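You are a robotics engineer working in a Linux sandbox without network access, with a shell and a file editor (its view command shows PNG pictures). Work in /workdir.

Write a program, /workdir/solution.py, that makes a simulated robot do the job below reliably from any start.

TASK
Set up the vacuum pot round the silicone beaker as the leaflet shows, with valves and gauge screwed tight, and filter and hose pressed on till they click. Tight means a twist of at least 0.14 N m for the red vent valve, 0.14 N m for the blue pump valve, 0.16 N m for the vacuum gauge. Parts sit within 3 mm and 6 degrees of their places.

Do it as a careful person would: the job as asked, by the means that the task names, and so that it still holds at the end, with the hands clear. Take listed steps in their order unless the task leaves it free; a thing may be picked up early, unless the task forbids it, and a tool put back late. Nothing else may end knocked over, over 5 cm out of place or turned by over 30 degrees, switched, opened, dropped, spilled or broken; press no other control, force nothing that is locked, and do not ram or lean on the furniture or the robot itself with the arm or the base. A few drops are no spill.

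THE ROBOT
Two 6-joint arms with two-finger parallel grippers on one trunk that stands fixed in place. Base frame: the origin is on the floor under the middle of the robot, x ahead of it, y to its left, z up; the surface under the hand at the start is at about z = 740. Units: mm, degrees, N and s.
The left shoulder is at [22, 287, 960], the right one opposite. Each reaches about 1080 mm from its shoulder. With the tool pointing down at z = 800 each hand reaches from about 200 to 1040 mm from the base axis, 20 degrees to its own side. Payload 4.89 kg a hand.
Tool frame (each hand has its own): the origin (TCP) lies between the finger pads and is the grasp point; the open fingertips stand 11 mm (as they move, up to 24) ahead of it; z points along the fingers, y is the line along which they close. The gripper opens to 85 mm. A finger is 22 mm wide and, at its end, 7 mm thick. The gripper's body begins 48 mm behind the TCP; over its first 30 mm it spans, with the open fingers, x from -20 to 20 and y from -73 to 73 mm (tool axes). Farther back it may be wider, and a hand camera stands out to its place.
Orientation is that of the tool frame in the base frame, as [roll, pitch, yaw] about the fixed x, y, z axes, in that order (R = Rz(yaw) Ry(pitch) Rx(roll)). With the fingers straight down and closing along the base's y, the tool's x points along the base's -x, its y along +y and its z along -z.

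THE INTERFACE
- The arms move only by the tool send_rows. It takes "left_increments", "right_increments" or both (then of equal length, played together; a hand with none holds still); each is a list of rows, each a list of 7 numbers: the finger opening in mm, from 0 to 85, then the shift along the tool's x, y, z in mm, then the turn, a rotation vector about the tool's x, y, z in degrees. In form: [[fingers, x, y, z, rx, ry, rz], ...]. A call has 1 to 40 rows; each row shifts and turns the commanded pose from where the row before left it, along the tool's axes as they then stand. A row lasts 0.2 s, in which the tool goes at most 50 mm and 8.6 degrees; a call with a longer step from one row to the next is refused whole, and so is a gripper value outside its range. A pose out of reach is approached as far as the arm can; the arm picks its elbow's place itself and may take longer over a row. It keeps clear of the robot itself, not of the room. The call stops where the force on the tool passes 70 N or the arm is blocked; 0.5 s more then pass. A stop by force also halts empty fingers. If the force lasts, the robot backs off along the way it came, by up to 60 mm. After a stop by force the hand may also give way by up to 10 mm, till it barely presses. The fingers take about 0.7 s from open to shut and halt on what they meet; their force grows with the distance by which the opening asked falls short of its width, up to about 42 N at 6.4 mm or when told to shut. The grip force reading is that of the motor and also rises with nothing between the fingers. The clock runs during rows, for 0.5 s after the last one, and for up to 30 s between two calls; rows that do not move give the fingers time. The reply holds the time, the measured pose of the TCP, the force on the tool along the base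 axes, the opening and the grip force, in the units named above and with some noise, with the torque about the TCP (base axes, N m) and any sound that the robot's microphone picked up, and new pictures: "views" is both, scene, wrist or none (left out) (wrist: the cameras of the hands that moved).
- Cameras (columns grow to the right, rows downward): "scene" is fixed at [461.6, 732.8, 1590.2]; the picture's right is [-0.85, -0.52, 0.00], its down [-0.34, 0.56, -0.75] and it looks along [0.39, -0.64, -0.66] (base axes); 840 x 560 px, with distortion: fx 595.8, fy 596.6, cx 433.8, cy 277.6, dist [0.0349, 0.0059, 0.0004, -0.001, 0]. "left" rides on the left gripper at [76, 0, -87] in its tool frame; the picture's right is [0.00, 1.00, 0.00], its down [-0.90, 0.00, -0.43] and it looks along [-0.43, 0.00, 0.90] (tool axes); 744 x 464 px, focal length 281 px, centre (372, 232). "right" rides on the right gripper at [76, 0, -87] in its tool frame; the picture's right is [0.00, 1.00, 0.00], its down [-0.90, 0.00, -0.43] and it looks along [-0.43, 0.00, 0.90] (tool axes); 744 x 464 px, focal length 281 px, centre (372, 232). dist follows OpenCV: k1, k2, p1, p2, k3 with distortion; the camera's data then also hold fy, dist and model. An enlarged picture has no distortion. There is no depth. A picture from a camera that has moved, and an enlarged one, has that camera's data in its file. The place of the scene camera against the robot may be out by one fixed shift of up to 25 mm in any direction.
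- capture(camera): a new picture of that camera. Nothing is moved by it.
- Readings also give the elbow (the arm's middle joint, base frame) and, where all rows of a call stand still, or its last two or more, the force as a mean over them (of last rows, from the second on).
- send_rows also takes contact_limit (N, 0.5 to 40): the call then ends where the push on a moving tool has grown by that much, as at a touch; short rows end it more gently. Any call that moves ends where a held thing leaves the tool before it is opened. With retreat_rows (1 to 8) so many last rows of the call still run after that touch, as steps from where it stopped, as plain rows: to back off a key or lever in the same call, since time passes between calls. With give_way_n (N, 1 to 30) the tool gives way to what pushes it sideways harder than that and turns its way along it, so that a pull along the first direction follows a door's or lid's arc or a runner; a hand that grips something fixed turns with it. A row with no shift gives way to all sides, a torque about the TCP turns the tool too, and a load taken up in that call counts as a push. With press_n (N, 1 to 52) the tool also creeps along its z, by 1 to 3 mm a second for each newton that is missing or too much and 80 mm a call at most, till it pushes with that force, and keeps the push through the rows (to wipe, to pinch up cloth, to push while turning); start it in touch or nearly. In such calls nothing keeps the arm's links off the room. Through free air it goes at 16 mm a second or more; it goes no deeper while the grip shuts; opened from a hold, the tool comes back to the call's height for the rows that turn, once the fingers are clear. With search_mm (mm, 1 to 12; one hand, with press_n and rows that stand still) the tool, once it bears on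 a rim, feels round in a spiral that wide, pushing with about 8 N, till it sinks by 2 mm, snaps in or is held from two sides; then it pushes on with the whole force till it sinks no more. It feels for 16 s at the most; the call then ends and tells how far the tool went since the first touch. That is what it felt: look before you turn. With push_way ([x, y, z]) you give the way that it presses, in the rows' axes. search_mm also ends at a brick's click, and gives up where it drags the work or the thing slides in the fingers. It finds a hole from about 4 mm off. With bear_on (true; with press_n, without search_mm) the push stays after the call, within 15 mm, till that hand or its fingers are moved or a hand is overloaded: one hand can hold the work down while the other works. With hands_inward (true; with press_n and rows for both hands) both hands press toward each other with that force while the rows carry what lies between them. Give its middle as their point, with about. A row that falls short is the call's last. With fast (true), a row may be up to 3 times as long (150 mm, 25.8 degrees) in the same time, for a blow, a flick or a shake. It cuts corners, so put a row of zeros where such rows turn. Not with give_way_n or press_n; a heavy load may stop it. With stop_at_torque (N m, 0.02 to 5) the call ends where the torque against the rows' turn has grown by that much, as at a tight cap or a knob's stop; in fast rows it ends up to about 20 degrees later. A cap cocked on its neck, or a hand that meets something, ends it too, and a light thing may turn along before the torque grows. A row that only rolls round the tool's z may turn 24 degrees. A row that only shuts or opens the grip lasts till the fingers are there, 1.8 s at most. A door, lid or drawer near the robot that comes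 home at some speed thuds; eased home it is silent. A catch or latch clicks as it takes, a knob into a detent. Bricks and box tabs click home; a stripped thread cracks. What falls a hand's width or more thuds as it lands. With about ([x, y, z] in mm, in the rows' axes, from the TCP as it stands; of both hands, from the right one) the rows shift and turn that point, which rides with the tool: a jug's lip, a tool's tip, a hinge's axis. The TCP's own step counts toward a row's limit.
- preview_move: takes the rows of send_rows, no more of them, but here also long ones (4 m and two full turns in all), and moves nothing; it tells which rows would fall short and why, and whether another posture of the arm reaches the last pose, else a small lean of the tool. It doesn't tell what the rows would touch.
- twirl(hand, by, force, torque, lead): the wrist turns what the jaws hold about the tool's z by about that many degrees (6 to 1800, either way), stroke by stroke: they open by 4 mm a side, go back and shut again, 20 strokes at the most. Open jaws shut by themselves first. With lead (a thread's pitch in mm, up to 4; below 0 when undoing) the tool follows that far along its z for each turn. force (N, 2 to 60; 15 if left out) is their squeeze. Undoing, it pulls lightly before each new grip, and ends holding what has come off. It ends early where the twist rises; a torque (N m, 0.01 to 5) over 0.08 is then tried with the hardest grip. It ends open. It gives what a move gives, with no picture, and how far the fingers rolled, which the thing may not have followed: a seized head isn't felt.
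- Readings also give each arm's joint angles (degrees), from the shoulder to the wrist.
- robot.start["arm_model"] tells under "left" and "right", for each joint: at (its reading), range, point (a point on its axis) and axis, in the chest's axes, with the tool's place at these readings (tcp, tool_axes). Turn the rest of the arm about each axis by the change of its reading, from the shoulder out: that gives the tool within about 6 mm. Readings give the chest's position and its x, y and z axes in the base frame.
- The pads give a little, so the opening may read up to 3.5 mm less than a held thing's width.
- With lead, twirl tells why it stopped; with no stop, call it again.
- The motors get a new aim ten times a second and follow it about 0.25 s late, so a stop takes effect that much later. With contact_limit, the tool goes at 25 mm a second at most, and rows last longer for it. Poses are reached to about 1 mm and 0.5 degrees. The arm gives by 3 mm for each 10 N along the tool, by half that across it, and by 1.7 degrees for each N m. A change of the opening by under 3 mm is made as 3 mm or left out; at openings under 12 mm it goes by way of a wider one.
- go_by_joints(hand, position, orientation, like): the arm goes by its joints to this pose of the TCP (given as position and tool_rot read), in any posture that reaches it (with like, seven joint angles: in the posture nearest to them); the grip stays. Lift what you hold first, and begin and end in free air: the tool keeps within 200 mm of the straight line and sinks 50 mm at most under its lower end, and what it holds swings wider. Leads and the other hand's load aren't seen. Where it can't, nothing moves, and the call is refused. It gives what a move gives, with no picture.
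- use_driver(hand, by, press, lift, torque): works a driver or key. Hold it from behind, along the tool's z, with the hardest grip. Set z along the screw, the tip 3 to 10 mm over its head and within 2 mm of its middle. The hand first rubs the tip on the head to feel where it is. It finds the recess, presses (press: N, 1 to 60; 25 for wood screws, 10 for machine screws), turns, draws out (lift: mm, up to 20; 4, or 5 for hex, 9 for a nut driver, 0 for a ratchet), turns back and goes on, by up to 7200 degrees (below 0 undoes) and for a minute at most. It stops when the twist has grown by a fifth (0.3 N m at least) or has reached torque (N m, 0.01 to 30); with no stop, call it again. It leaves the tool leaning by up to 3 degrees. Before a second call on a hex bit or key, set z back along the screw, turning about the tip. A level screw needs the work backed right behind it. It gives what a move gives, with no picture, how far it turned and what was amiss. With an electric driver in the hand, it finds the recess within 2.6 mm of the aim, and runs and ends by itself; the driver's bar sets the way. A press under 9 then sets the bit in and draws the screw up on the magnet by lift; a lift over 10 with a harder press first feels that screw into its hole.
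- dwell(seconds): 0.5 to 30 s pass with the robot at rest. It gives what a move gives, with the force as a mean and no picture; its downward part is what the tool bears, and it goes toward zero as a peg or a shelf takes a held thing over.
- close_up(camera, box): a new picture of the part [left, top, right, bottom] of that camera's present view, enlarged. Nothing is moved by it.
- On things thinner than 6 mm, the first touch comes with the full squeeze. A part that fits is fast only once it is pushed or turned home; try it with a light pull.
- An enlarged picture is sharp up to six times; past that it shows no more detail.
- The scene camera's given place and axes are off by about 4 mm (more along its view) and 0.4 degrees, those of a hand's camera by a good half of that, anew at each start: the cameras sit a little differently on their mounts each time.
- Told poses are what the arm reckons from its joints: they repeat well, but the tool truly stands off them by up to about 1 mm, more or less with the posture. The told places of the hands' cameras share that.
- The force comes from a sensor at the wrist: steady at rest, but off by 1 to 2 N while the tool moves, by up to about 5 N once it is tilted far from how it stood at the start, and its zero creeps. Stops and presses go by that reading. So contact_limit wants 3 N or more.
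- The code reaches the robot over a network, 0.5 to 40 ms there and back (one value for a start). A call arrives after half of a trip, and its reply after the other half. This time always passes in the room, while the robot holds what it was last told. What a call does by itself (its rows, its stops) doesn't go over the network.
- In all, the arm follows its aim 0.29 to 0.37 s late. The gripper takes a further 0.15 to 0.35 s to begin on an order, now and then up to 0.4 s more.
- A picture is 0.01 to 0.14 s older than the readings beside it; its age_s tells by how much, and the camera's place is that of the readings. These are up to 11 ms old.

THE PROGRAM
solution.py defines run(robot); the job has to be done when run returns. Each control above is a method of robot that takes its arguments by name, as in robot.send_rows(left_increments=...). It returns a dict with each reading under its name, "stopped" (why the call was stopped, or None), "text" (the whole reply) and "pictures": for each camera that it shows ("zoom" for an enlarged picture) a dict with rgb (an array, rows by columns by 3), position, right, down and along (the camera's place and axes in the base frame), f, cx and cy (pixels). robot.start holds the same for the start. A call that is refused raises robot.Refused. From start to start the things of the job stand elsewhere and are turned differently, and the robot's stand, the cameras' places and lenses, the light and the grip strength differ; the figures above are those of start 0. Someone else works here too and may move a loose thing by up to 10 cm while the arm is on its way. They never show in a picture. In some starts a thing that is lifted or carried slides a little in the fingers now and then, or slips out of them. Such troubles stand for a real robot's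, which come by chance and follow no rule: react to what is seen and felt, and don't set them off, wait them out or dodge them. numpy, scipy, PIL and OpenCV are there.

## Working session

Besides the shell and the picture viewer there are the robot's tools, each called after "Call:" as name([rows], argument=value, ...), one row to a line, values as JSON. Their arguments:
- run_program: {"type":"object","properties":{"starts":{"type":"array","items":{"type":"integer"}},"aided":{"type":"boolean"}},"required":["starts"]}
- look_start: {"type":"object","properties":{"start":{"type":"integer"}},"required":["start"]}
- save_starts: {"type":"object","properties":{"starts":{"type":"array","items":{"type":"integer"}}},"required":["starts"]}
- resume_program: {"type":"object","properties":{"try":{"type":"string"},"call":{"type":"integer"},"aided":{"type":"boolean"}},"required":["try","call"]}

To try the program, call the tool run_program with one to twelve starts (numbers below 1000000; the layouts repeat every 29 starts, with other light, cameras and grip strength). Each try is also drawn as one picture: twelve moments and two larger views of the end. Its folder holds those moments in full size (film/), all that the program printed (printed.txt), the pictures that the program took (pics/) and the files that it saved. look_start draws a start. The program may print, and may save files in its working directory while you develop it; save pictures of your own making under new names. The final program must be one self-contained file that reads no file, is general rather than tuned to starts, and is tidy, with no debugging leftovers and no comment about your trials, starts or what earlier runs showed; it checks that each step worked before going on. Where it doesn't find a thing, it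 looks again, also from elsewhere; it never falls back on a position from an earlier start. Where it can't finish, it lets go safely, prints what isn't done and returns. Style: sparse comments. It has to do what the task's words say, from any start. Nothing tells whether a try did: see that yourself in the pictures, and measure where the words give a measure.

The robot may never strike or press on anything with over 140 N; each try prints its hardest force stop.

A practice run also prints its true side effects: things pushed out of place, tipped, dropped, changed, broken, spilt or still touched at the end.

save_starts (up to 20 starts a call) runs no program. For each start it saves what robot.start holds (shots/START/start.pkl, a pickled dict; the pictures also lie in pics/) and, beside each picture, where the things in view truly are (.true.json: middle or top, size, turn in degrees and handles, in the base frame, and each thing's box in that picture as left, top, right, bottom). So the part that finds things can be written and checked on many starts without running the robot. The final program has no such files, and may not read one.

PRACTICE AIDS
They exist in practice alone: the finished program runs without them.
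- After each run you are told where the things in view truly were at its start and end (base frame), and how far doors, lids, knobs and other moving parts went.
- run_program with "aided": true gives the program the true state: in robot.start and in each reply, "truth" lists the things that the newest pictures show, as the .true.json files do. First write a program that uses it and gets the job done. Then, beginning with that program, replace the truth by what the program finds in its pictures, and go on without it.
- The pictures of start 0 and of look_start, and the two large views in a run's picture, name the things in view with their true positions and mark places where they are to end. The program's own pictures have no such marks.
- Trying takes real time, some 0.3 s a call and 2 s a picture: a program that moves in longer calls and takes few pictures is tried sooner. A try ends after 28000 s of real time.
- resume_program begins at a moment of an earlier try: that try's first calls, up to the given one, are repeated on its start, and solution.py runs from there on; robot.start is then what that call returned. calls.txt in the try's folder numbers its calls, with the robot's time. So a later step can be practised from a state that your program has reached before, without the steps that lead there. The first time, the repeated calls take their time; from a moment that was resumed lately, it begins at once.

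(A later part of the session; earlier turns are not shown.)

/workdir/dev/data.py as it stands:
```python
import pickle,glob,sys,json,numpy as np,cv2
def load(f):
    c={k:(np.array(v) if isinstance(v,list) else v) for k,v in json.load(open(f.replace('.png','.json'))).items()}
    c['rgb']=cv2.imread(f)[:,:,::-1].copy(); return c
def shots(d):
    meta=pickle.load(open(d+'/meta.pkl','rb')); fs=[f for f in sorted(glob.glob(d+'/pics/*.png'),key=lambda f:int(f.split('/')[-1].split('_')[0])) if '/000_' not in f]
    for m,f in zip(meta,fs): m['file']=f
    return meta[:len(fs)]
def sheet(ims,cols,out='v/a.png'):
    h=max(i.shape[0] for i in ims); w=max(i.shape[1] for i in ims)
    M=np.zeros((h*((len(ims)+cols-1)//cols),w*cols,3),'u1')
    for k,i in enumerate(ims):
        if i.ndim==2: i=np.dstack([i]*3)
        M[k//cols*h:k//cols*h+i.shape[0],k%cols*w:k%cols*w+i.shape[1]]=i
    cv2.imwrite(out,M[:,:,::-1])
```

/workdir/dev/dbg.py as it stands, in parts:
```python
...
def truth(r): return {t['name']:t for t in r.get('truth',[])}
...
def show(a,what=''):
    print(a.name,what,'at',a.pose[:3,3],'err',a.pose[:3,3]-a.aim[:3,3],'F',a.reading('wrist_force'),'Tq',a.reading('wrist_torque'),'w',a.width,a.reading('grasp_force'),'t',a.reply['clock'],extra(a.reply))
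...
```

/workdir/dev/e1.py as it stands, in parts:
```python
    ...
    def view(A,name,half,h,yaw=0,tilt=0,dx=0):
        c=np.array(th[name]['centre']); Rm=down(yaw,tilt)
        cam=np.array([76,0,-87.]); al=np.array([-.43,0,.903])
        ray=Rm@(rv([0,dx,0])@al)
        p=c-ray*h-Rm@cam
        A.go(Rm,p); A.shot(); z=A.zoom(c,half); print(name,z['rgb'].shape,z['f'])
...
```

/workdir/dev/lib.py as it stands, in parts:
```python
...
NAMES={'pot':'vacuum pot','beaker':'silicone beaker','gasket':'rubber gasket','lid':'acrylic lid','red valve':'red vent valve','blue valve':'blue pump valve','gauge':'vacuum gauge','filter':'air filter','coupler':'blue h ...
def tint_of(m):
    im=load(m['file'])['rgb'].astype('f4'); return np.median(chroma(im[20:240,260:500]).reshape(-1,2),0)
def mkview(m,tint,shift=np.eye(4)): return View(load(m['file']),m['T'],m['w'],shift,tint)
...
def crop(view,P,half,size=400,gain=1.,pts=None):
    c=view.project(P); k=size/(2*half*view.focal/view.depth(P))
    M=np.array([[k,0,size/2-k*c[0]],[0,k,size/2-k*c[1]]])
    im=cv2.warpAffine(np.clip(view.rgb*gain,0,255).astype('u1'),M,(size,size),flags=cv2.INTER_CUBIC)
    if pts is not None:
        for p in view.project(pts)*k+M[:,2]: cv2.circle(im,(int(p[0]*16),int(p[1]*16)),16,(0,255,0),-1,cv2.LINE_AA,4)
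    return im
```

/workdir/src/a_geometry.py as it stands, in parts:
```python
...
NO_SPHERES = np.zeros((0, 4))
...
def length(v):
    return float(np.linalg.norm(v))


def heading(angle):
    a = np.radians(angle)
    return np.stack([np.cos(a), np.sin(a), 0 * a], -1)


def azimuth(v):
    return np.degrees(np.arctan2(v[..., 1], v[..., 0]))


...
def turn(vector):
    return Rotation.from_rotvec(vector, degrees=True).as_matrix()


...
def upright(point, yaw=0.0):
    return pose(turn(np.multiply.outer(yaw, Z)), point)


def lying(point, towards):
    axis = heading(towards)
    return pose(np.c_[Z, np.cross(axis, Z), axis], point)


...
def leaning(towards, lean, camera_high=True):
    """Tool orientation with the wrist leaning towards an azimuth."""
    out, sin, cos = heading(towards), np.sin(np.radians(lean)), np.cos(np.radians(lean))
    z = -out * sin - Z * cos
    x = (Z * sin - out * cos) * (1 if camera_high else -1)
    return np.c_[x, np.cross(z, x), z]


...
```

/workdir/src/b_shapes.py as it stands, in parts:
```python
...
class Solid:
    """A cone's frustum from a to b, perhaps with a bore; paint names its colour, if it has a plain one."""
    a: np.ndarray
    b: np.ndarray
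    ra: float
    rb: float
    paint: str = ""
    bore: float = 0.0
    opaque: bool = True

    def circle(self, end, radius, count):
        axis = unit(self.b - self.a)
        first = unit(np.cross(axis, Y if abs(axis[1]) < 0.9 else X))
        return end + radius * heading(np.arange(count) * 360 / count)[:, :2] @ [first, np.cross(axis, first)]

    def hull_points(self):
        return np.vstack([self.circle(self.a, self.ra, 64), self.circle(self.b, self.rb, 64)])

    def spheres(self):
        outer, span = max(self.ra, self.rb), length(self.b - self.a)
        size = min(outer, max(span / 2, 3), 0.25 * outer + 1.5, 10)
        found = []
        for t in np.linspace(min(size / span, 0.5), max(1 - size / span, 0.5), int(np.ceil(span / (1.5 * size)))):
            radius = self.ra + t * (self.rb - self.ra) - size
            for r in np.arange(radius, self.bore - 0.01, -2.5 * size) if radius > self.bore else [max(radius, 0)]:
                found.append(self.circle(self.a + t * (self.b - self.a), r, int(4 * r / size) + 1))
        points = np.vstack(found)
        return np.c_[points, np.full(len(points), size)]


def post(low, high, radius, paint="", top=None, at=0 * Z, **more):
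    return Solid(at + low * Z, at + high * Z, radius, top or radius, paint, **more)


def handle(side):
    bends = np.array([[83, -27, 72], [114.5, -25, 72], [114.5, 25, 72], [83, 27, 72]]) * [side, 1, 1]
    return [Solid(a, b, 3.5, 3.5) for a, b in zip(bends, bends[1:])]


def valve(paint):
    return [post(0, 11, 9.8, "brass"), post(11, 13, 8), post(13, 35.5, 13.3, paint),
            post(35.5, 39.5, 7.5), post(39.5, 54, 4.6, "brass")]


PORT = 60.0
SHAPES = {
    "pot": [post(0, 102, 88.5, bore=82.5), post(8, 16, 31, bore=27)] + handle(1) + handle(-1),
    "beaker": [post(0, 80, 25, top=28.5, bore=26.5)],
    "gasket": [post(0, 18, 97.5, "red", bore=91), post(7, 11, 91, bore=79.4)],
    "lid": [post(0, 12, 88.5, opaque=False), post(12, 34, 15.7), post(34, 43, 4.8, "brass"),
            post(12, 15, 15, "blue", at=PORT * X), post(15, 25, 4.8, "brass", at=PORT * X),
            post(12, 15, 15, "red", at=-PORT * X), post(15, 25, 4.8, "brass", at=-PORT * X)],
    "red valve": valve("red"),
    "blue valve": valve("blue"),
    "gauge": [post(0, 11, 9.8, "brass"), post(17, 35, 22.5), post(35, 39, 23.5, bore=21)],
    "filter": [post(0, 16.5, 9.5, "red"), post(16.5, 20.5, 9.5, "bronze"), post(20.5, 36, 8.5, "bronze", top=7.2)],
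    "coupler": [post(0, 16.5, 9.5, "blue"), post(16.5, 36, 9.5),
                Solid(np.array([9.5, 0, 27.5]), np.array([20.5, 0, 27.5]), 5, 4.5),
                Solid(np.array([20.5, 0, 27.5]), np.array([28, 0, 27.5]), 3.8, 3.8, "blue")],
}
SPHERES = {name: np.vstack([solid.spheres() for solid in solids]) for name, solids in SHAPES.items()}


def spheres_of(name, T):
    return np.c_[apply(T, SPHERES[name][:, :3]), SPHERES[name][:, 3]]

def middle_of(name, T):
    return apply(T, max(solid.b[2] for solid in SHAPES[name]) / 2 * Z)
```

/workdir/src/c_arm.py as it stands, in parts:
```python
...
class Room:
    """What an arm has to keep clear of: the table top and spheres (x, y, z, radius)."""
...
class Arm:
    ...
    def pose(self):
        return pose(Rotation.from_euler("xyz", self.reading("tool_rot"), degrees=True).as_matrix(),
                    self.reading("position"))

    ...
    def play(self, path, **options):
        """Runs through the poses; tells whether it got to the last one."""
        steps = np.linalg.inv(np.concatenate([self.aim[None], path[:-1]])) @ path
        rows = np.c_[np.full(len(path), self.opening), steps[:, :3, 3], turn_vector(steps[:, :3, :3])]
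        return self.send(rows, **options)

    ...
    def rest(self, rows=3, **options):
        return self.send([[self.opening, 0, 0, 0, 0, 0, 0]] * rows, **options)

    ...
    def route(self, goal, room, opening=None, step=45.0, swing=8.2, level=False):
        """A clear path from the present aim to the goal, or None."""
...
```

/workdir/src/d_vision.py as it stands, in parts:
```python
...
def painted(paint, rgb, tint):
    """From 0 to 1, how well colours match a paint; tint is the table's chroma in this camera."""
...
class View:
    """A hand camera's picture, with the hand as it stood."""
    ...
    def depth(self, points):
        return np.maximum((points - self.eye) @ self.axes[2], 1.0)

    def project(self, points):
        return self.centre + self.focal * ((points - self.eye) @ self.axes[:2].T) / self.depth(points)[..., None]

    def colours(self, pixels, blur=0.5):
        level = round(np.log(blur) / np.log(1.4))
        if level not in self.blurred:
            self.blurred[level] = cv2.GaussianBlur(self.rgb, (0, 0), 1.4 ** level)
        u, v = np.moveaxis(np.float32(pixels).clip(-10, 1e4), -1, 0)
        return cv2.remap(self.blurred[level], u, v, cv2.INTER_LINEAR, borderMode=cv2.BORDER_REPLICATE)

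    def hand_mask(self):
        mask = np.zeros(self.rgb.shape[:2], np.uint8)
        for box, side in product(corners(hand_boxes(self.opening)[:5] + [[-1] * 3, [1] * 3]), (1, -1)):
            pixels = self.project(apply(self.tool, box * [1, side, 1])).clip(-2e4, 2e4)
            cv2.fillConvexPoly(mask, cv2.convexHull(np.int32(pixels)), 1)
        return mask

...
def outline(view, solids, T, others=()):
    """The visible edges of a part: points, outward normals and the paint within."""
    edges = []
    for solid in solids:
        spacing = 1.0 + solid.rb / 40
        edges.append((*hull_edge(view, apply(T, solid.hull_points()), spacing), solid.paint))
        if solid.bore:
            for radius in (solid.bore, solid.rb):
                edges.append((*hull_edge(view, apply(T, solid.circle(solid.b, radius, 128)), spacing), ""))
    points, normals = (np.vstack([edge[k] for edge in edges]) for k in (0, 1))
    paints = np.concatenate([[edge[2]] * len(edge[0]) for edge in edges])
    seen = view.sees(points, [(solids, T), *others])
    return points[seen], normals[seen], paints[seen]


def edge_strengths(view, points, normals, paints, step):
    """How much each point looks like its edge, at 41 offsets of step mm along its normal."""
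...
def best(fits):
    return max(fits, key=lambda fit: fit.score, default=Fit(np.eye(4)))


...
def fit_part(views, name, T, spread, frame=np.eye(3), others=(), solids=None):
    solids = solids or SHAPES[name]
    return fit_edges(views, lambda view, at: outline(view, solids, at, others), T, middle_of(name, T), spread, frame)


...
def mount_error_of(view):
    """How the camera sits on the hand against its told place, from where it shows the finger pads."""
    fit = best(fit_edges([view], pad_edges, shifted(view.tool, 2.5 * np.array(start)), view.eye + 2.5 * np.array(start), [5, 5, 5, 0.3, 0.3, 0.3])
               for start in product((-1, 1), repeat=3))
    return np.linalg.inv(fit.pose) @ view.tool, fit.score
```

```bash
cd /workdir; python - <<'E'
s=open('src/b_shapes.py').read()
i=s.index('def handle(side)'); j=s.index('SPHERES = {')
s=s[:i]+'''def handle(side):
    bends = np.array([[83, -27, 72], [108, -26, 72], [114, -19, 72], [114, 19, 72], [108, 26, 72], [83, 27, 72]])
    return [Solid(a, b, 3.3, 3.3) for a, b in zip(bends * [side, 1, 1], bends[1:] * [side, 1, 1])]


def port(paint, at):
    return [post(15, 18.1, 14.9, paint, at=at), post(18.1, 25, 4.3, "brass", at=at)]


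def valve(paint):
    return [post(0, 11.2, 9.9, "brass"), post(13.4, 35.2, 13.45, paint), post(35.2, 39.5, 8),
            post(39.5, 51.6, 4.5, "brass"), post(51.6, 54, 4.5, "brass", top=2.6)]


PORTS = {"red": -60 * X, "blue": 60 * X}
SHAPES = {
    "pot": [post(3, 100.5, 85, bore=83, rim=False), post(100.5, 102, 88.5, bore=83), post(8, 17.5, 31, bore=25),
            *handle(1), *handle(-1)],
    "beaker": [post(0, 78.5, 23.5, top=27.1, bore=26.6, rim=False), post(78.5, 80, 28.5, bore=26.7)],
    "gasket": [post(0, 18, 96.5, "red", bore=91.3), post(7, 11, 91.3, bore=79.8)],
    "lid": [post(2, 15, 88.4, opaque=False), post(15, 35, 15.7), post(35, 42, 4.3, "brass"),
            *port("red", PORTS["red"]), *port("blue", PORTS["blue"])],
    "red valve": valve("red"),
    "blue valve": valve("blue"),
    "gauge": [post(0, 11, 9.9, "brass"), post(18.8, 34, 23.2), post(34, 39, 23.5, bore=21.1)],
    "filter": [post(0, 16.3, 9.25, "red"), post(16.3, 20.2, 9.5, "bronze"), post(20.2, 36, 8.65, "bronze", top=7.35)],
    "coupler": [post(0, 15.7, 9.25, "blue"), post(15.7, 35.3, 9.3),
                Solid(np.array([9.3, 0, 27.5]), np.array([20, 0, 27.5]), 4.7, 4.7),
                Solid(np.array([20, 0, 27.5]), np.array([26, 0, 27.5]), 3.7, 3.7, "blue")],
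}
'''+s[j:]
s=s.replace("    opaque: bool = True\n","    rim: bool = True\n    opaque: bool = True\n")
open('src/b_shapes.py','w').write(s)
s=open('src/d_vision.py').read()
s=s.replace("        if solid.bore:\n            for radius","        if solid.bore and solid.rim:\n            for radius")
open('src/d_vision.py','w').write(s)
E
cat > dev/e18.py <<'E'
import pickle
def run(robot):
    A={n:Arm(robot,n) for n in ('left','right')}; meta=[]; T=truth(robot.start)
    room=Room(878+130,NO_SPHERES)
    def shot(a,label):
        r=robot.capture(camera=a.name); T.update(truth(r)); meta.append(dict(label=label,arm=a.name,T=a.pose,w=a.width,truth=T))
    def zoom(a,label,box):
        robot.close_up(camera=a.name,box=[int(v) for v in box]); meta.append(dict(label=label,arm=a.name,T=a.pose,w=a.width,truth=T,box=box))
    def go(a,G):
        p=a.route(G,room)
        if p is None: print('no route',a.name,G[:3,3]); return
        if not a.play(p): show(a)
        a.rest(2)
    L,R=A['left'],A['right']; park=lambda a:pose(leaning(90*a.side,25),(600,520*a.side,1200))
    go(R,park(R))
    for a,y,k in ((L,460,'L1'),(L,230,'L2'),(L,None,''),(R,-30,'R2'),(R,-260,'R1')):
        if y is None: go(a,park(a)); continue
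        go(a,pose(leaning(90*a.side,25),(740,y+32*a.side,1180))); shot(a,k)
        if k[1]=='1': zoom(a,'fingers',(186,205,558,437))
        if k!='L1':
            for r in (0,145):
                for c in (24,256,488): zoom(a,'tile'+k,(c,r,c+232,r+145))
    pickle.dump(meta,open('meta.pkl','wb'))
E
cat src/a_geometry.py src/c_arm.py dev/dbg.py dev/e18.py > solution.py
```

```text
(no output)
```

Call:
run_program(starts=[58,59,60,61,62,63,64,65,66,67,68,69], aided=true)

```text
start 58: the program ran to its end; ended at 25 s after 36 calls; force stops 0; side effects: none; picture: runs/025_start58/film.png
truly, at the start (base frame, mm): vacuum pot middle [787.0, 30.0, 929.0], turned -92.0 degrees; silicone beaker middle [633.0, 115.0, 918.0], turned 71.0 degrees; rubber gasket middle [940.0, 270.0, 887.0], turned -90.0 degrees; acrylic lid middle [712.0, 385.0, 899.0], turned -22.0 degrees; red vent valve middle [940.0, -144.0, 891.0], turned 129.0 degrees; blue pump valve middle [616.0, -77.0, 891.0], turned -62.0 degrees; vacuum gauge middle [893.0, -247.0, 897.0], turned 138.0 degrees; air filter middle [719.0, -233.0, 887.0], turned 106.0 degrees; blue hose coupler middle [766.0, -227.0, 886.0], turned 166.0 degrees; gauge block middle [855.0, -170.0, 885.0], turned -90.0 degrees; long mould wall middle [806.0, -430.0, 777.0], turned 0.0 degrees; notched mould wall middle [806.0, -480.0, 777.0], turned 0.0 degrees; bark pattern middle [666.0, -540.0, 749.0], turned -84.0 degrees; long mould wall middle [806.0, -530.0, 777.0], turned 0.0 degrees; wall rack middle [806.0, -505.0, 750.0], turned -90.0 degrees
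truly, at the end (base frame, mm): vacuum pot middle [787.0, 30.0, 929.0], turned -92.0 degrees; silicone beaker middle [633.0, 115.0, 918.0], turned 71.0 degrees; rubber gasket middle [940.0, 270.0, 887.0], turned -90.0 degrees; acrylic lid middle [712.0, 385.0, 899.0], turned -22.0 degrees; red vent valve middle [940.0, -144.0, 891.0], turned 129.0 degrees; blue pump valve middle [616.0, -77.0, 891.0], turned -62.0 degrees; vacuum gauge middle [893.0, -247.0, 897.0], turned 138.0 degrees; air filter middle [719.0, -233.0, 887.0], turned 106.0 degrees; blue hose coupler middle [766.0, -227.0, 886.0], turned 166.0 degrees; gauge block middle [855.0, -170.0, 885.0], turned -90.0 degrees; blue vacuum hose middle [910.0, -70.0, 887.0]; long mould wall middle [806.0, -430.0, 777.0], turned 0.0 degrees

start 59: the program ran to its end; ended at 24 s after 36 calls; force stops 0; side effects: none; picture: runs/025_start59/film.png
truly, at the start (base frame, mm): vacuum pot middle [652.0, 29.0, 929.0], turned -94.0 degrees; silicone beaker middle [695.0, -183.0, 918.0], turned 8.0 degrees; rubber gasket middle [880.0, 325.0, 887.0], turned -91.0 degrees; acrylic lid middle [667.0, 313.0, 899.0], turned -97.0 degrees; red vent valve middle [735.0, -248.0, 891.0], turned 177.0 degrees; blue pump valve middle [598.0, -200.0, 891.0], turned 153.0 degrees; vacuum gauge middle [929.0, -165.0, 897.0], turned -57.0 degrees; air filter middle [872.0, -280.0, 887.0], turned -145.0 degrees; blue hose coupler middle [858.0, -42.0, 896.0], turned -10.0 degrees; gauge block middle [805.0, -170.0, 885.0], turned -90.0 degrees
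truly, at the end (base frame, mm): vacuum pot middle [652.0, 29.0, 929.0], turned -94.0 degrees; silicone beaker middle [695.0, -183.0, 918.0], turned 8.0 degrees; rubber gasket middle [880.0, 325.0, 887.0], turned -91.0 degrees; acrylic lid middle [667.0, 313.0, 899.0], turned -97.0 degrees; red vent valve middle [735.0, -248.0, 891.0], turned 177.0 degrees; blue pump valve middle [598.0, -200.0, 891.0], turned 153.0 degrees; vacuum gauge middle [929.0, -165.0, 897.0], turned -57.0 degrees; air filter middle [872.0, -280.0, 887.0], turned -145.0 degrees; blue hose coupler middle [858.0, -42.0, 896.0], turned -10.0 degrees; gauge block middle [805.0, -170.0, 885.0], turned -90.0 degrees; vacuum pump middle [1051.0, -132.0, 944.0], turned -100.0 degrees; long mould wall middle [756.0, -430.0, 777.0], turned 0.0 degrees; notched mould wall middle [756.0, -480.0, 777.0], turned 0.0 degrees

start 60: the program ran to its end; ended at 25 s after 36 calls; force stops 0; side effects: none; picture: runs/025_start60/film.png
truly, at the start (base frame, mm): vacuum pot middle [792.0, 34.0, 929.0], turned -90.0 degrees; silicone beaker middle [638.0, -177.0, 918.0], turned -96.0 degrees; rubber gasket middle [940.0, 270.0, 887.0], turned -90.0 degrees; acrylic lid middle [707.0, 338.0, 899.0], turned -145.0 degrees; red vent valve middle [712.0, -257.0, 891.0], turned -87.0 degrees; blue pump valve middle [978.0, -198.0, 891.0], turned 176.0 degrees; vacuum gauge middle [654.0, 24.0, 897.0], turned -105.0 degrees; air filter middle [633.0, -60.0, 887.0], turned -108.0 degrees; blue hose coupler middle [814.0, -261.0, 887.0], turned -135.0 degrees
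truly, at the end (base frame, mm): vacuum pot middle [792.0, 34.0, 929.0], turned -90.0 degrees; silicone beaker middle [638.0, -177.0, 918.0], turned -96.0 degrees; rubber gasket middle [940.0, 270.0, 887.0], turned -90.0 degrees; acrylic lid middle [707.0, 338.0, 899.0], turned -145.0 degrees; red vent valve middle [712.0, -257.0, 891.0], turned -87.0 degrees; blue pump valve middle [978.0, -198.0, 891.0], turned 176.0 degrees; vacuum gauge middle [654.0, 24.0, 897.0], turned -105.0 degrees; air filter middle [633.0, -60.0, 887.0], turned -108.0 degrees; blue hose coupler middle [814.0, -261.0, 887.0], turned -135.0 degrees; gauge block middle [855.0, -170.0, 885.0], turned -90.0 degrees; blue vacuum hose middle [992.0, -100.0, 908.0]; long mould wall middle [806.0, -430.0, 777.0], turned 0.0 degrees

start 61: the program ran to its end; ended at 22 s after 36 calls; force stops 0; side effects: none; picture: runs/025_start61/film.png
truly, at the start (base frame, mm): vacuum pot middle [735.0, 8.0, 929.0], turned -166.0 degrees; silicone beaker middle [652.0, -176.0, 918.0], turned -173.0 degrees; rubber gasket middle [935.0, 290.0, 887.0], turned -87.0 degrees; acrylic lid middle [705.0, 304.0, 899.0], turned 1.0 degrees; red vent valve middle [648.0, -256.0, 891.0], turned 167.0 degrees; blue pump valve middle [1023.0, -75.0, 891.0], turned 129.0 degrees; vacuum gauge middle [751.0, -224.0, 897.0], turned 124.0 degrees; air filter middle [891.0, -252.0, 887.0], turned 157.0 degrees; blue hose coupler middle [921.0, -196.0, 887.0], turned 114.0 degrees; gauge block middle [855.0, -170.0, 885.0], turned -90.0 degrees
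truly, at the end (base frame, mm): vacuum pot middle [735.0, 8.0, 929.0], turned -166.0 degrees; silicone beaker middle [652.0, -176.0, 918.0], turned -173.0 degrees; rubber gasket middle [935.0, 290.0, 887.0], turned -87.0 degrees; acrylic lid middle [705.0, 304.0, 899.0], turned 1.0 degrees; red vent valve middle [648.0, -256.0, 891.0], turned 167.0 degrees; blue pump valve middle [1023.0, -75.0, 891.0], turned 129.0 degrees; vacuum gauge middle [751.0, -224.0, 897.0], turned 124.0 degrees; air filter middle [891.0, -252.0, 887.0], turned 157.0 degrees; blue hose coupler middle [921.0, -196.0, 887.0], turned 114.0 degrees; gauge block middle [855.0, -170.0, 885.0], turned -90.0 degrees; long mould wall middle [806.0, -430.0, 777.0], turned 0.0 degrees; blue vacuum hose middle [1006.0, -98.0, 886.0]

start 62: the program ran to its end; ended at 22 s after 36 calls; force stops 0; side effects: none; picture: runs/025_start62/film.png
truly, at the start (base frame, mm): vacuum pot middle [743.0, 59.0, 929.0], turned -94.0 degrees; silicone beaker middle [584.0, -144.0, 918.0], turned -142.0 degrees; rubber gasket middle [890.0, 320.0, 887.0], turned -90.0 degrees; acrylic lid middle [668.0, 437.0, 899.0], turned 98.0 degrees; red vent valve middle [756.0, -207.0, 891.0], turned 160.0 degrees; blue pump valve middle [604.0, -2.0, 891.0], turned -78.0 degrees; vacuum gauge middle [922.0, -97.0, 897.0], turned 26.0 degrees; air filter middle [673.0, -194.0, 887.0], turned -94.0 degrees; blue hose coupler middle [672.0, -125.0, 887.0], turned 166.0 degrees
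truly, at the end (base frame, mm): vacuum pot middle [743.0, 59.0, 929.0], turned -94.0 degrees; silicone beaker middle [584.0, -144.0, 918.0], turned -142.0 degrees; rubber gasket middle [890.0, 320.0, 887.0], turned -90.0 degrees; acrylic lid middle [668.0, 437.0, 899.0], turned 98.0 degrees; red vent valve middle [756.0, -207.0, 891.0], turned 160.0 degrees; blue pump valve middle [604.0, -2.0, 891.0], turned -78.0 degrees; vacuum gauge middle [922.0, -97.0, 897.0], turned 26.0 degrees; air filter middle [673.0, -194.0, 887.0], turned -94.0 degrees; blue hose coupler middle [672.0, -125.0, 887.0], turned 166.0 degrees; gauge block middle [805.0, -120.0, 885.0], turned -90.0 degrees; blue vacuum hose middle [836.0, -26.0, 901.0]; long mould wall middle [756.0, -380.0, 777.0], turned 0.0 degrees; notched mould wall middle [756.0, -430.0, 777.0], turned 0.0 degrees; long mould wall middle [756.0, -480.0, 777.0], turned 0.0 degrees

start 63: the program ran to its end; ended at 23 s after 36 calls; force stops 0; side effects: none; picture: runs/025_start63/film.png
truly, at the start (base frame, mm): vacuum pot middle [655.0, 31.0, 929.0], turned -89.0 degrees; silicone beaker middle [809.0, -69.0, 918.0], turned 138.0 degrees; rubber gasket middle [859.0, 377.0, 887.0], turned 102.0 degrees; acrylic lid middle [624.0, 370.0, 899.0], turned 178.0 degrees; red vent valve middle [740.0, 212.0, 891.0], turned 131.0 degrees; blue pump valve middle [609.0, -211.0, 891.0], turned -152.0 degrees; vacuum gauge middle [941.0, -84.0, 897.0], turned 35.0 degrees; air filter middle [939.0, -186.0, 887.0], turned 69.0 degrees; blue hose coupler middle [827.0, 46.0, 887.0], turned 8.0 degrees
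truly, at the end (base frame, mm): vacuum pot middle [655.0, 31.0, 929.0], turned -89.0 degrees; silicone beaker middle [809.0, -69.0, 918.0], turned 138.0 degrees; rubber gasket middle [859.0, 377.0, 887.0], turned 102.0 degrees; acrylic lid middle [624.0, 370.0, 899.0], turned 178.0 degrees; red vent valve middle [740.0, 212.0, 891.0], turned 131.0 degrees; blue pump valve middle [609.0, -211.0, 891.0], turned -152.0 degrees; vacuum gauge middle [941.0, -84.0, 897.0], turned 35.0 degrees; air filter middle [939.0, -186.0, 887.0], turned 69.0 degrees; blue hose coupler middle [827.0, 46.0, 887.0], turned 8.0 degrees; gauge block middle [805.0, -170.0, 885.0], turned -90.0 degrees; long mould wall middle [756.0, -430.0, 777.0], turned 0.0 degrees; vacuum pump middle [1085.0, -174.0, 944.0], turned -92.0 degrees; notched mould wall middle [756.0, -480.0, 777.0], turned 0.0 degrees

start 64: the program ran to its end; ended at 22 s after 36 calls; force stops 0; side effects: none; picture: runs/025_start64/film.png
truly, at the start (base frame, mm): vacuum pot middle [663.0, 104.0, 929.0], turned 179.0 degrees; silicone beaker middle [635.0, -45.0, 918.0], turned 35.0 degrees; rubber gasket middle [870.0, 352.0, 887.0], turned -88.0 degrees; acrylic lid middle [633.0, 328.0, 899.0], turned -26.0 degrees; red vent valve middle [604.0, -195.0, 891.0], turned -148.0 degrees; blue pump valve middle [538.0, -108.0, 891.0], turned -34.0 degrees; vacuum gauge middle [625.0, -127.0, 897.0], turned 6.0 degrees; air filter middle [766.0, -40.0, 887.0], turned 170.0 degrees; blue hose coupler middle [922.0, -41.0, 887.0], turned -12.0 degrees; gauge block middle [805.0, -120.0, 885.0], turned -90.0 degrees
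truly, at the end (base frame, mm): vacuum pot middle [663.0, 104.0, 929.0], turned 179.0 degrees; silicone beaker middle [635.0, -45.0, 918.0], turned 35.0 degrees; rubber gasket middle [870.0, 352.0, 887.0], turned -88.0 degrees; acrylic lid middle [633.0, 328.0, 899.0], turned -26.0 degrees; red vent valve middle [604.0, -195.0, 891.0], turned -148.0 degrees; blue pump valve middle [538.0, -108.0, 891.0], turned -34.0 degrees; vacuum gauge middle [625.0, -127.0, 897.0], turned 6.0 degrees; air filter middle [766.0, -40.0, 887.0], turned 170.0 degrees; blue hose coupler middle [922.0, -41.0, 887.0], turned -12.0 degrees; gauge block middle [805.0, -120.0, 885.0], turned -90.0 degrees; long mould wall middle [756.0, -380.0, 777.0], turned 0.0 degrees; notched mould wall middle [756.0, -430.0, 777.0], turned 0.0 degrees; long mould wall middle [756.0, -480.0, 777.0], turned 0.0 degrees

start 65: the program ran to its end; ended at 24 s after 36 calls; force stops 0; side effects: none; picture: runs/025_start65/film.png
truly, at the start (base frame, mm): vacuum pot middle [651.0, 28.0, 929.0], turned 20.0 degrees; silicone beaker middle [713.0, -190.0, 918.0], turned -90.0 degrees; rubber gasket middle [890.0, 270.0, 887.0], turned -90.0 degrees; acrylic lid middle [665.0, 296.0, 899.0], turned -106.0 degrees; red vent valve middle [567.0, -266.0, 891.0], turned 140.0 degrees; blue pump valve middle [627.0, -174.0, 891.0], turned 82.0 degrees; vacuum gauge middle [965.0, -186.0, 897.0], turned 165.0 degrees; air filter middle [833.0, 29.0, 887.0], turned -142.0 degrees; blue hose coupler middle [842.0, -254.0, 887.0], turned -145.0 degrees; gauge block middle [805.0, -170.0, 885.0], turned -90.0 degrees
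truly, at the end (base frame, mm): vacuum pot middle [651.0, 28.0, 929.0], turned 20.0 degrees; silicone beaker middle [713.0, -190.0, 918.0], turned -90.0 degrees; rubber gasket middle [890.0, 270.0, 887.0], turned -90.0 degrees; acrylic lid middle [665.0, 296.0, 899.0], turned -106.0 degrees; red vent valve middle [567.0, -266.0, 891.0], turned 140.0 degrees; blue pump valve middle [627.0, -174.0, 891.0], turned 82.0 degrees; vacuum gauge middle [965.0, -186.0, 897.0], turned 165.0 degrees; air filter middle [833.0, 29.0, 887.0], turned -142.0 degrees; blue hose coupler middle [842.0, -254.0, 887.0], turned -145.0 degrees; gauge block middle [805.0, -170.0, 885.0], turned -90.0 degrees; blue vacuum hose middle [912.0, -70.0, 887.0]; long mould wall middle [756.0, -430.0, 777.0], turned 0.0 degrees; notched mould wall middle [756.0, -480.0, 777.0], turned 0.0 degrees

start 66: the program ran to its end; ended at 23 s after 36 calls; force stops 0; side effects: none; picture: runs/025_start66/film.png
truly, at the start (base frame, mm): vacuum pot middle [812.0, 23.0, 929.0], turned -89.0 degrees; silicone beaker middle [611.0, -84.0, 918.0], turned -145.0 degrees; rubber gasket middle [927.0, 279.0, 887.0], turned -89.0 degrees; acrylic lid middle [707.0, 328.0, 899.0], turned -101.0 degrees; red vent valve middle [666.0, 157.0, 891.0], turned -99.0 degrees; blue pump valve middle [977.0, -171.0, 891.0], turned -138.0 degrees; vacuum gauge middle [670.0, 11.0, 897.0], turned 84.0 degrees; air filter middle [764.0, -223.0, 887.0], turned -88.0 degrees; blue hose coupler middle [780.0, -148.0, 887.0], turned -152.0 degrees
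truly, at the end (base frame, mm): vacuum pot middle [812.0, 23.0, 929.0], turned -89.0 degrees; silicone beaker middle [611.0, -84.0, 918.0], turned -145.0 degrees; rubber gasket middle [927.0, 279.0, 887.0], turned -89.0 degrees; acrylic lid middle [707.0, 328.0, 899.0], turned -101.0 degrees; red vent valve middle [666.0, 157.0, 891.0], turned -99.0 degrees; blue pump valve middle [977.0, -171.0, 891.0], turned -138.0 degrees; vacuum gauge middle [670.0, 11.0, 897.0], turned 84.0 degrees; air filter middle [764.0, -223.0, 887.0], turned -88.0 degrees; blue hose coupler middle [780.0, -148.0, 887.0], turned -152.0 degrees; gauge block middle [855.0, -170.0, 885.0], turned -90.0 degrees; long mould wall middle [806.0, -430.0, 777.0], turned 0.0 degrees

start 67: the program ran to its end; ended at 24 s after 36 calls; force stops 0; side effects: none; picture: runs/025_start67/film.png
truly, at the start (base frame, mm): vacuum pot middle [775.0, 30.0, 929.0], turned -90.0 degrees; silicone beaker middle [641.0, -236.0, 918.0], turned 56.0 degrees; rubber gasket middle [935.0, 277.0, 887.0], turned -87.0 degrees; acrylic lid middle [688.0, 327.0, 899.0], turned 116.0 degrees; red vent valve middle [786.0, -186.0, 891.0], turned -151.0 degrees; blue pump valve middle [654.0, -43.0, 891.0], turned -99.0 degrees; vacuum gauge middle [716.0, -134.0, 897.0], turned -67.0 degrees; air filter middle [775.0, -117.0, 887.0], turned 101.0 degrees; blue hose coupler middle [753.0, -252.0, 887.0], turned 61.0 degrees; gauge block middle [855.0, -170.0, 885.0], turned -90.0 degrees
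truly, at the end (base frame, mm): vacuum pot middle [775.0, 30.0, 929.0], turned -90.0 degrees; silicone beaker middle [641.0, -236.0, 918.0], turned 56.0 degrees; rubber gasket middle [935.0, 277.0, 887.0], turned -87.0 degrees; acrylic lid middle [688.0, 327.0, 899.0], turned 116.0 degrees; red vent valve middle [786.0, -186.0, 891.0], turned -151.0 degrees; blue pump valve middle [654.0, -43.0, 891.0], turned -99.0 degrees; vacuum gauge middle [716.0, -134.0, 897.0], turned -67.0 degrees; air filter middle [775.0, -117.0, 887.0], turned 101.0 degrees; blue hose coupler middle [753.0, -252.0, 887.0], turned 61.0 degrees; gauge block middle [855.0, -170.0, 885.0], turned -90.0 degrees; blue vacuum hose middle [948.0, -177.0, 885.0]; long mould wall middle [806.0, -430.0, 777.0], turned 0.0 degrees

start 68: the program ran to its end; ended at 24 s after 36 calls; force stops 0; side effects: none; picture: runs/025_start68/film.png
truly, at the start (base frame, mm): vacuum pot middle [687.0, 171.0, 929.0], turned 71.0 degrees; silicone beaker middle [999.0, -142.0, 918.0], turned 154.0 degrees; rubber gasket middle [930.0, 324.0, 887.0], turned -86.0 degrees; acrylic lid middle [704.0, 437.0, 899.0], turned 85.0 degrees; red vent valve middle [688.0, -221.0, 891.0], turned -48.0 degrees; blue pump valve middle [861.0, 32.0, 892.0], turned -130.0 degrees; vacuum gauge middle [711.0, -55.0, 897.0], turned 149.0 degrees; air filter middle [634.0, -42.0, 887.0], turned -172.0 degrees; blue hose coupler middle [876.0, -204.0, 887.0], turned -46.0 degrees; gauge block middle [855.0, -120.0, 885.0], turned -90.0 degrees
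truly, at the end (base frame, mm): vacuum pot middle [687.0, 171.0, 929.0], turned 71.0 degrees; silicone beaker middle [999.0, -142.0, 918.0], turned 154.0 degrees; rubber gasket middle [930.0, 324.0, 887.0], turned -86.0 degrees; acrylic lid middle [704.0, 437.0, 899.0], turned 85.0 degrees; red vent valve middle [688.0, -221.0, 891.0], turned -48.0 degrees; blue pump valve middle [861.0, 32.0, 892.0], turned -130.0 degrees; vacuum gauge middle [711.0, -55.0, 897.0], turned 149.0 degrees; air filter middle [634.0, -42.0, 887.0], turned -172.0 degrees; blue hose coupler middle [876.0, -204.0, 887.0], turned -46.0 degrees; gauge block middle [855.0, -120.0, 885.0], turned -90.0 degrees; long mould wall middle [806.0, -380.0, 777.0], turned 0.0 degrees; notched mould wall middle [806.0, -430.0, 777.0], turned 0.0 degrees; blue vacuum hose middle [944.0, -20.0, 895.0]

start 69: the program ran to its end; ended at 23 s after 36 calls; force stops 0; side effects: none; picture: runs/025_start69/film.png
truly, at the start (base frame, mm): vacuum pot middle [670.0, 39.0, 929.0], turned 95.0 degrees; silicone beaker middle [666.0, -156.0, 918.0], turned 73.0 degrees; rubber gasket middle [890.0, 270.0, 887.0], turned -90.0 degrees; acrylic lid middle [642.0, 311.0, 899.0], turned 130.0 degrees; red vent valve middle [815.0, -259.0, 891.0], turned -173.0 degrees; blue pump valve middle [586.0, -250.0, 891.0], turned -177.0 degrees; vacuum gauge middle [933.0, -110.0, 897.0], turned -99.0 degrees; air filter middle [909.0, 11.0, 887.0], turned 92.0 degrees; blue hose coupler middle [890.0, -243.0, 887.0], turned 130.0 degrees
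truly, at the end (base frame, mm): vacuum pot middle [670.0, 39.0, 929.0], turned 95.0 degrees; silicone beaker middle [666.0, -156.0, 918.0], turned 73.0 degrees; rubber gasket middle [890.0, 270.0, 887.0], turned -90.0 degrees; acrylic lid middle [642.0, 311.0, 899.0], turned 130.0 degrees; red vent valve middle [815.0, -259.0, 891.0], turned -173.0 degrees; blue pump valve middle [586.0, -250.0, 891.0], turned -177.0 degrees; vacuum gauge middle [933.0, -110.0, 897.0], turned -99.0 degrees; air filter middle [909.0, 11.0, 887.0], turned 92.0 degrees; blue hose coupler middle [890.0, -243.0, 887.0], turned 130.0 degrees; gauge block middle [805.0, -170.0, 885.0], turned -90.0 degrees; long mould wall middle [756.0, -430.0, 777.0], turned 0.0 degrees; blue vacuum hose middle [984.0, -90.0, 887.0]; notched mould wall middle [756.0, -480.0, 777.0], turned 0.0 degrees
```

```bash
cd /workdir; cat > src/e_search.py <<'E'


# ---------------------------------------------------------------- finding things

CELL = 2.0
GRID = np.stack(np.meshgrid(np.arange(430, 1170, CELL), np.arange(-400, 620, CELL), 0.0, indexing="ij"), -1)[:, :, 0]
SURE, LIKELY = 0.5, 0.33
MARKS = {"gasket": "red", "lid": "red", "red valve": "red", "blue valve": "blue", "filter": "red", "coupler": "blue"}


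def disc(radius):
    return cv2.getStructuringElement(cv2.MORPH_ELLIPSE, (2 * round(radius / CELL) + 1,) * 2)


def mean_within(values, radius):
    return cv2.filter2D(np.float32(values), -1, np.float32(disc(radius) / disc(radius).sum()))


def from_above(view, height):
    """The picture laid on the level plane at that height, and where it covers it."""
    pixels = np.float32(view.project(GRID + height * Z)).clip(-10, 1e4)
    free = cv2.remap(1 - view.hand_mask(), pixels[..., 0], pixels[..., 1], cv2.INTER_NEAREST)
    scale = CELL * view.focal / max(view.eye[2] - height, 50)
    return view.colours(pixels, max(0.5, 0.4 * scale)), cv2.erode(free, disc(4)) > 0


def ring_map(view, radius, height):
    """How well a level circle round each cell follows the picture's edges."""
    rgb, seen = from_above(view, height)
    log = np.log(rgb + 15)
    slope = cv2.Sobel(log, -1, 0, 1) + 1j * cv2.Sobel(log, -1, 1, 0)
    doubled = (slope ** 2).sum(2)
    doubled *= seen / (abs(doubled) + 0.25)
    steps = np.arange(-round(radius / CELL) - 4, round(radius / CELL) + 5)
    offset = steps[:, None] + 1j * steps
    band = np.exp(-0.5 * (abs(offset) - radius / CELL) ** 2)
    band /= band.sum()
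    kernel = band * np.exp(2j * np.angle(offset))

    def spread(values, weights):
        return cv2.filter2D(np.float32(values), -1, np.float32(weights), borderType=cv2.BORDER_CONSTANT)

    return (spread(doubled.real, kernel.real) + spread(doubled.imag, kernel.imag)) / spread(seen, band).clip(0.7)


def paint_map(view, paint, height):
    rgb, seen = from_above(view, height)
    return painted(paint, rgb, view.tint) * seen


def peaks(values, height, least, count):
    values, found = values.copy(), []
    while len(found) < count and values.max() > least:
        point = GRID[np.unravel_index(values.argmax(), values.shape)]
        values[np.linalg.norm(GRID - point, axis=2) < 20] = 0
        found.append(point + height * Z)
    return found


def is_small(name):
    return SHAPES[name][-1].rb < 15 and name not in ("pot", "lid")


def standing_guesses(view, name, level):
    """Groups of poses, one for each place where the part may stand on that level."""
    widest = max(SHAPES[name], key=lambda solid: solid.rb)
    height = level + widest.b[2]
    values = ring_map(view, (widest.rb + (widest.bore or widest.rb)) / 2, height)
    if name in MARKS:
        values *= cv2.dilate(mean_within(paint_map(view, MARKS[name], height), 4), disc(widest.rb + 12))
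    yaws = {"pot": np.arange(0, 180, 4), "lid": np.arange(0, 360, 6), "coupler": np.arange(0, 360, 20)}.get(name, [0])
    return [[upright(point - widest.b[2] * Z, yaw) for yaw in yaws] for point in peaks(values, height, 0.2, 3)]


def lying_guesses(view, name, level):
    """Groups of poses, one for each patch of the part's colour."""
    body = next(solid for solid in SHAPES[name] if solid.paint == MARKS[name])
    height, centre = level + max(solid.rb for solid in SHAPES[name]), (body.a[2] + body.b[2]) / 2
    paint = paint_map(view, body.paint, height)
    values = mean_within(paint, 0.85 * body.rb) - mean_within(paint, 2.2 * body.rb)
    rolls = (90, -90) if name == "coupler" else (0,)
    return [[lying(point - centre * heading(towards), towards) @ upright(0 * Z, roll)
             for towards in range(0, 360, 15) for roll in rolls] for point in peaks(values, height, 0.4, 6)]


def resting_spread(name, T, shift, yaw):
    """The freedom of a part that rests on a level top, and the axes in which it is given."""
    if T[2, 2] > 0.7:
        return [shift, shift, 0.5, 0, 0, yaw if name in ("pot", "lid", "coupler") else 0], np.eye(3)
    frame = turn(azimuth(T[:3, 2]) * Z)
    return [shift, shift, 0.5, 12 if name == "coupler" else 0, 1, yaw], frame


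def best_guess(view, name, guesses, others=()):
    def rough(T):
        points, normals, paints = outline(view, SHAPES[name], T, others)
        return edge_strengths(view, points, normals, paints, 1.2)[:, 19:22].max(1).mean() if len(points) > 30 else 0

    return best(fit_part([view], name, T, *resting_spread(name, T, 4, 8), others)
                for T in sorted(guesses, key=rough)[-3:])
E
cat >> dev/lib.py <<'E'
def survey_views(d):
    ms=shots(d); err={}; tint={}; V={}
    for m in ms:
        if m['label']=='fingers': err[m['arm']]=mount_error_of(mkview(m,np.zeros(2)))[0]
        if m['label'] in('L1','R1'): tint[m['arm']]=tint_of(m)
    for m in ms:
        if m['label'][0] in 'LR':
            v=V[m['label']]=mkview(m,tint[m['arm']],err[m['arm']]); c=load(m['file']); k=744/232
            big=cv2.resize(c['rgb'],(int(744*k),int(464*k)),interpolation=cv2.INTER_CUBIC)
            for t in ms:
                if t['label']=='tile'+m['label']:
                    z=load(t['file']); x0,y0=[int(round(b*k)) for b in t['box'][:2]]; big[y0:y0+464,x0:x0+744]=z['rgb']
            v.big=big; v.pic=c; v.args=(m['T'],m['w'],err[m['arm']],tint[m['arm']])
    return V,ms[-1]['truth']
def fake_zoom(v,P,half):
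    k=744/232; u=v.project(P)+.5; h=half*v.focal/v.depth(P); x0,y0=(max(0,int((q-h)*k)) for q in u); x1,y1=(int((q+h)*k) for q in u)
    c=dict(v.pic); c.update(rgb=v.big[y0:y1,x0:x1],f=c['f']*k,cx=c['cx']*k-x0,cy=c['cy']*k-y0); return View(c,*v.args)
E
cat > dev/t_det.py <<'E'
from lib import *
for d in sys.argv[1:]:
    V,T=survey_views(glob.glob('runs/02[5-9]_start'+d)[0]); t0=time.time(); out=[]
    for n in SHAPES:
        c=np.array(T[NAMES[n]]['centre']); good=[];bad=[]
        for k,v in V.items():
            groups=standing_guesses(v,n,878)+(lying_guesses(v,n,878) if is_small(n) else [])
            for g in groups:
                P=middle_of(n,g[0]); z=v if n in('pot','lid','gasket') else fake_zoom(v,P,60)
                if min(z.rgb.shape[:2])<8: continue
                f=best_guess(z,n,g); e=length((middle_of(n,f.pose)-c)[:2])
                (good if e<(8 if n=='coupler' else 3.5) else bad).append((round(f.score*100),k,f.count,middle_of(n,f.pose)[:2].round().tolist()))
        out.append(f"{n}:{[g[0] for g in sorted(good)[::-1]]}/{len(bad)}"+(f" {max(bad)}" if bad and max(bad)[0]>28 else ''))
    print(d,round(time.time()-t0),' '.join(out),flush=True)
E
(python dev/t_det.py 58 59 60 61 62 63 > /tmp/o1 &  python dev/t_det.py 64 65 66 67 68 69 > /tmp/o2; wait); cat /tmp/o1 /tmp/o2
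```

```text
58 78 pot:[58, 57, 45]/9 beaker:[57, 52]/10 (38, 'L2', 438, [780.0, 63.0]) gasket:[51, 50, 48]/9 (29, 'L1', 837, [928.0, 288.0]) lid:[]/12 red valve:[45]/31 blue valve:[46, 46, 37]/19 gauge:[42]/11 (41, 'R2', 312, [783.0, 25.0]) filter:[61, 29]/31 coupler:[45, 27]/23 (35, 'L2', 64, [625.0, -93.0])
59 74 pot:[61, 59, 51]/9 beaker:[48, 48]/10 (37, 'L2', 442, [666.0, 60.0]) gasket:[56, 56, 52, 47]/7 (31, 'R2', 275, [872.0, 316.0]) lid:[47]/11 (54, 'R2', 66, [876.0, 317.0]) red valve:[54, 25, 18]/29 blue valve:[45, 32, 18]/19 gauge:[49]/11 (45, 'R2', 315, [660.0, 24.0]) filter:[65]/31 (36, 'R2', 54, [794.0, 296.0]) coupler:[19]/22 (30, 'R1', 140, [597.0, -203.0])
60 74 pot:[59, 57]/10 beaker:[53, 40]/10 (38, 'L2', 438, [784.0, 66.0]) gasket:[53, 48, 45]/8 (29, 'R2', 460, [937.0, 257.0]) lid:[]/11 red valve:[49, 15]/30 blue valve:[37]/16 gauge:[55, 48, 40]/9 (45, 'R2', 314, [788.0, 28.0]) filter:[62, 48, 47]/29 (36, 'L2', 146, [635.0, -51.0]) coupler:[40]/20
61 83 pot:[56, 56, 50]/9 beaker:[55, 45]/10 (38, 'L2', 443, [737.0, 43.0]) gasket:[51, 51, 46]/9 (29, 'L1', 841, [926.0, 307.0]) lid:[]/12 red valve:[48, 20]/29 blue valve:[46, 43]/16 gauge:[43, 37]/10 (42, 'R2', 301, [736.0, 6.0]) filter:[63, 31]/30 (35, 'R2', 84, [846.0, 297.0]) coupler:[43, 28]/18
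62 62 pot:[56, 54]/10 beaker:[42]/11 (40, 'L2', 430, [745.0, 86.0]) gasket:[47, 46, 45, 41]/7 (30, 'R2', 300, [883.0, 310.0]) lid:[]/10 (51, 'R2', 70, [886.0, 311.0]) red valve:[46, 18, 15]/28 blue valve:[40, 36, 36]/15 gauge:[55]/11 (50, 'L2', 322, [743.0, 72.0]) filter:[49, 20]/30 (42, 'R2', 62, [803.0, 297.0]) coupler:[47, 29]/20 (30, 'R2', 160, [602.0, -5.0])
63 88 pot:[60, 57, 47]/9 (32, 'R2', 1185, [650.0, 36.0]) beaker:[50, 48]/10 (36, 'L2', 440, [668.0, 63.0]) gasket:[47, 44]/10 (29, 'R2', 120, [854.0, 365.0]) lid:[]/12 (68, 'R2', 32, [858.0, 368.0]) red valve:[47, 43, 20, 16]/22 blue valve:[39]/17 gauge:[59, 57]/10 (46, 'R2', 315, [663.0, 26.0]) filter:[56]/27 (29, 'R2', 83, [889.0, 292.0]) coupler:[41, 41, 35, 21, 19]/25
64 75 pot:[61, 55, 54]/9 beaker:[54, 52, 43]/9 (38, 'L2', 423, [675.0, 126.0]) gasket:[54, 53, 52, 51]/6 (31, 'R2', 214, [864.0, 341.0]) lid:[]/11 (57, 'R2', 54, [869.0, 342.0]) red valve:[46]/31 blue valve:[36]/23 gauge:[43, 37]/10 (48, 'R2', 321, [668.0, 94.0]) filter:[64, 55, 51]/29 (33, 'R2', 64, [795.0, 300.0]) coupler:[47, 47, 43, 20]/23
65 76 pot:[62, 57, 49]/9 beaker:[53, 45]/10 (35, 'L2', 440, [666.0, 60.0]) gasket:[53, 49, 49, 47]/8 (30, 'L1', 844, [882.0, 289.0]) lid:[]/12 red valve:[43]/31 blue valve:[41, 26]/19 gauge:[56]/11 (45, 'R2', 315, [659.0, 23.0]) filter:[69, 53, 50]/29 (29, 'R2', 65, [806.0, 294.0]) coupler:[42]/24
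66 74 pot:[60, 55, 48]/9 beaker:[48, 46]/10 (38, 'L2', 439, [801.0, 56.0]) gasket:[54, 47, 42]/8 (29, 'R2', 452, [923.0, 267.0]) lid:[]/10 red valve:[47, 45, 19]/26 blue valve:[42]/21 gauge:[57, 44, 35]/9 (44, 'R2', 313, [806.0, 18.0]) filter:[75, 36]/28 coupler:[45, 30, 25]/19
67 83 pot:[59, 57, 44]/9 (29, 'R1', 1004, [1102.0, -185.0]) beaker:[56]/11 (39, 'L2', 437, [771.0, 62.0]) gasket:[53, 46, 46, 44]/6 (30, 'L1', 838, [924.0, 294.0]) lid:[]/11 red valve:[46, 20]/30 blue valve:[41, 41, 39, 15]/15 gauge:[44, 29]/10 (43, 'R2', 311, [774.0, 26.0]) filter:[55, 42]/30 coupler:[43]/18 (29, 'R2', 133, [664.0, -49.0])
68 66 pot:[59, 58]/10 (31, 'R1', 823, [1089.0, -136.0]) beaker:[39]/11 (51, 'R2', 343, [1002.0, -144.0]) gasket:[63, 63, 49, 45]/6 (32, 'R2', 302, [924.0, 312.0]) lid:[]/12 (52, 'R2', 70, [926.0, 313.0]) red valve:[56, 41]/30 blue valve:[49, 38, 30]/16 gauge:[58, 45, 40]/9 (44, 'L2', 313, [693.0, 176.0]) filter:[62, 56, 34]/29 (35, 'R2', 65, [843.0, 297.0]) coupler:[49, 24]/23 (40, 'R2', 49, [896.0, -197.0])
69 92 pot:[60, 60]/10 beaker:[48, 45]/10 (36, 'L2', 439, [683.0, 71.0]) gasket:[54, 52, 51]/9 (29, 'L1', 844, [880.0, 289.0]) lid:[]/12 red valve:[52, 27]/30 blue valve:[50, 29, 19]/19 gauge:[54]/11 (45, 'R2', 314, [676.0, 33.0]) filter:[51, 48, 45]/29 (31, 'R2', 65, [806.0, 295.0]) coupler:[44, 35]/25 (30, 'R1', 136, [585.0, -254.0])
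```

```bash
cd /workdir; cat > /tmp/t.py <<'E'
import sys; sys.path.insert(0,'dev')
from lib import *
V,T=survey_views('runs/025_start59'); ims=[]
for k in('L2','R2','R1'):
    v=V[k]; r=ring_map(v,9.3,913); i,j=int((858-430)/2),int((-46+400)/2); print(k,r[i-3:i+4,j-3:j+4].max(),[(p[:2].tolist()) for g in standing_guesses(v,'coupler',878) for p in [g[0][:3,3]]])
    ims+=[crop(v,np.array([858,-46,900.]),80,300),crop(fake_zoom(v,np.array([858,-46,900.]),80),np.array([858,-46,900.]),80,300)]
for d in ('58','62','64','68','69','61'):
  V,T=survey_views('runs/025_start'+d)
  for n,lab in (('gauge',0),('beaker',0)):
    c=np.array(T[NAMES[n]]['centre']); print(d,n,end=' ')
    for k,v in V.items():
        w=max(SHAPES[n],key=lambda s:s.rb); r=ring_map(v,(w.rb+w.bore)/2,878+w.b[2]); i,j=int((c[0]-430)/2),int((c[1]+400)/2); print(k,round(float(r[i-2:i+3,j-2:j+3].max()),2),round(float(r.max()),2),end='; ')
    print()
sheet(ims,6)
E
python /tmp/t.py
```

```text
L2 0.49628747 [[662.0, 254.0], [1082.0, -34.0], [1130.0, 206.0]]
R2 0.38460433 [[660.0, 242.0], [688.0, -182.0], [612.0, -182.0]]
R1 0.41833067 [[598.0, -202.0], [1048.0, -198.0], [1102.0, -196.0]]
58 gauge L1 0.0 0.5; L2 0.0 0.88; R2 0.37 0.9; R1 0.86 0.86; 
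58 beaker L1 0.0 0.37; L2 0.89 0.89; R2 0.89 0.89; R1 0.0 0.64; 
62 gauge L1 0.0 0.43; L2 0.01 0.89; R2 0.44 0.88; R1 0.86 0.86; 
62 beaker L1 0.0 0.43; L2 0.0 0.79; R2 0.0 0.76; R1 0.89 0.89; 
64 gauge L1 0.0 0.43; L2 0.0 0.91; R2 0.59 0.87; R1 0.83 0.83; 
64 beaker L1 0.0 0.42; L2 0.49 0.8; R2 0.91 0.91; R1 0.9 0.9; 
68 gauge L1 0.0 0.69; L2 0.83 0.89; R2 0.77 0.86; R1 0.82 0.82; 
68 beaker L1 0.0 0.69; L2 0.0 0.75; R2 0.84 0.84; R1 0.84 0.84; 
69 gauge L1 0.0 0.42; L2 0.0 0.91; R2 0.5 0.86; R1 0.84 0.84; 
69 beaker L1 0.0 0.36; L2 0.0 0.81; R2 0.9 0.9; R1 0.86 0.86; 
61 gauge L1 0.0 0.46; L2 0.0 0.91; R2 0.79 0.85; R1 0.76 0.86; 
61 beaker L1 0.0 0.4; L2 0.0 0.82; R2 0.88 0.88; R1 0.9 0.9; 
```

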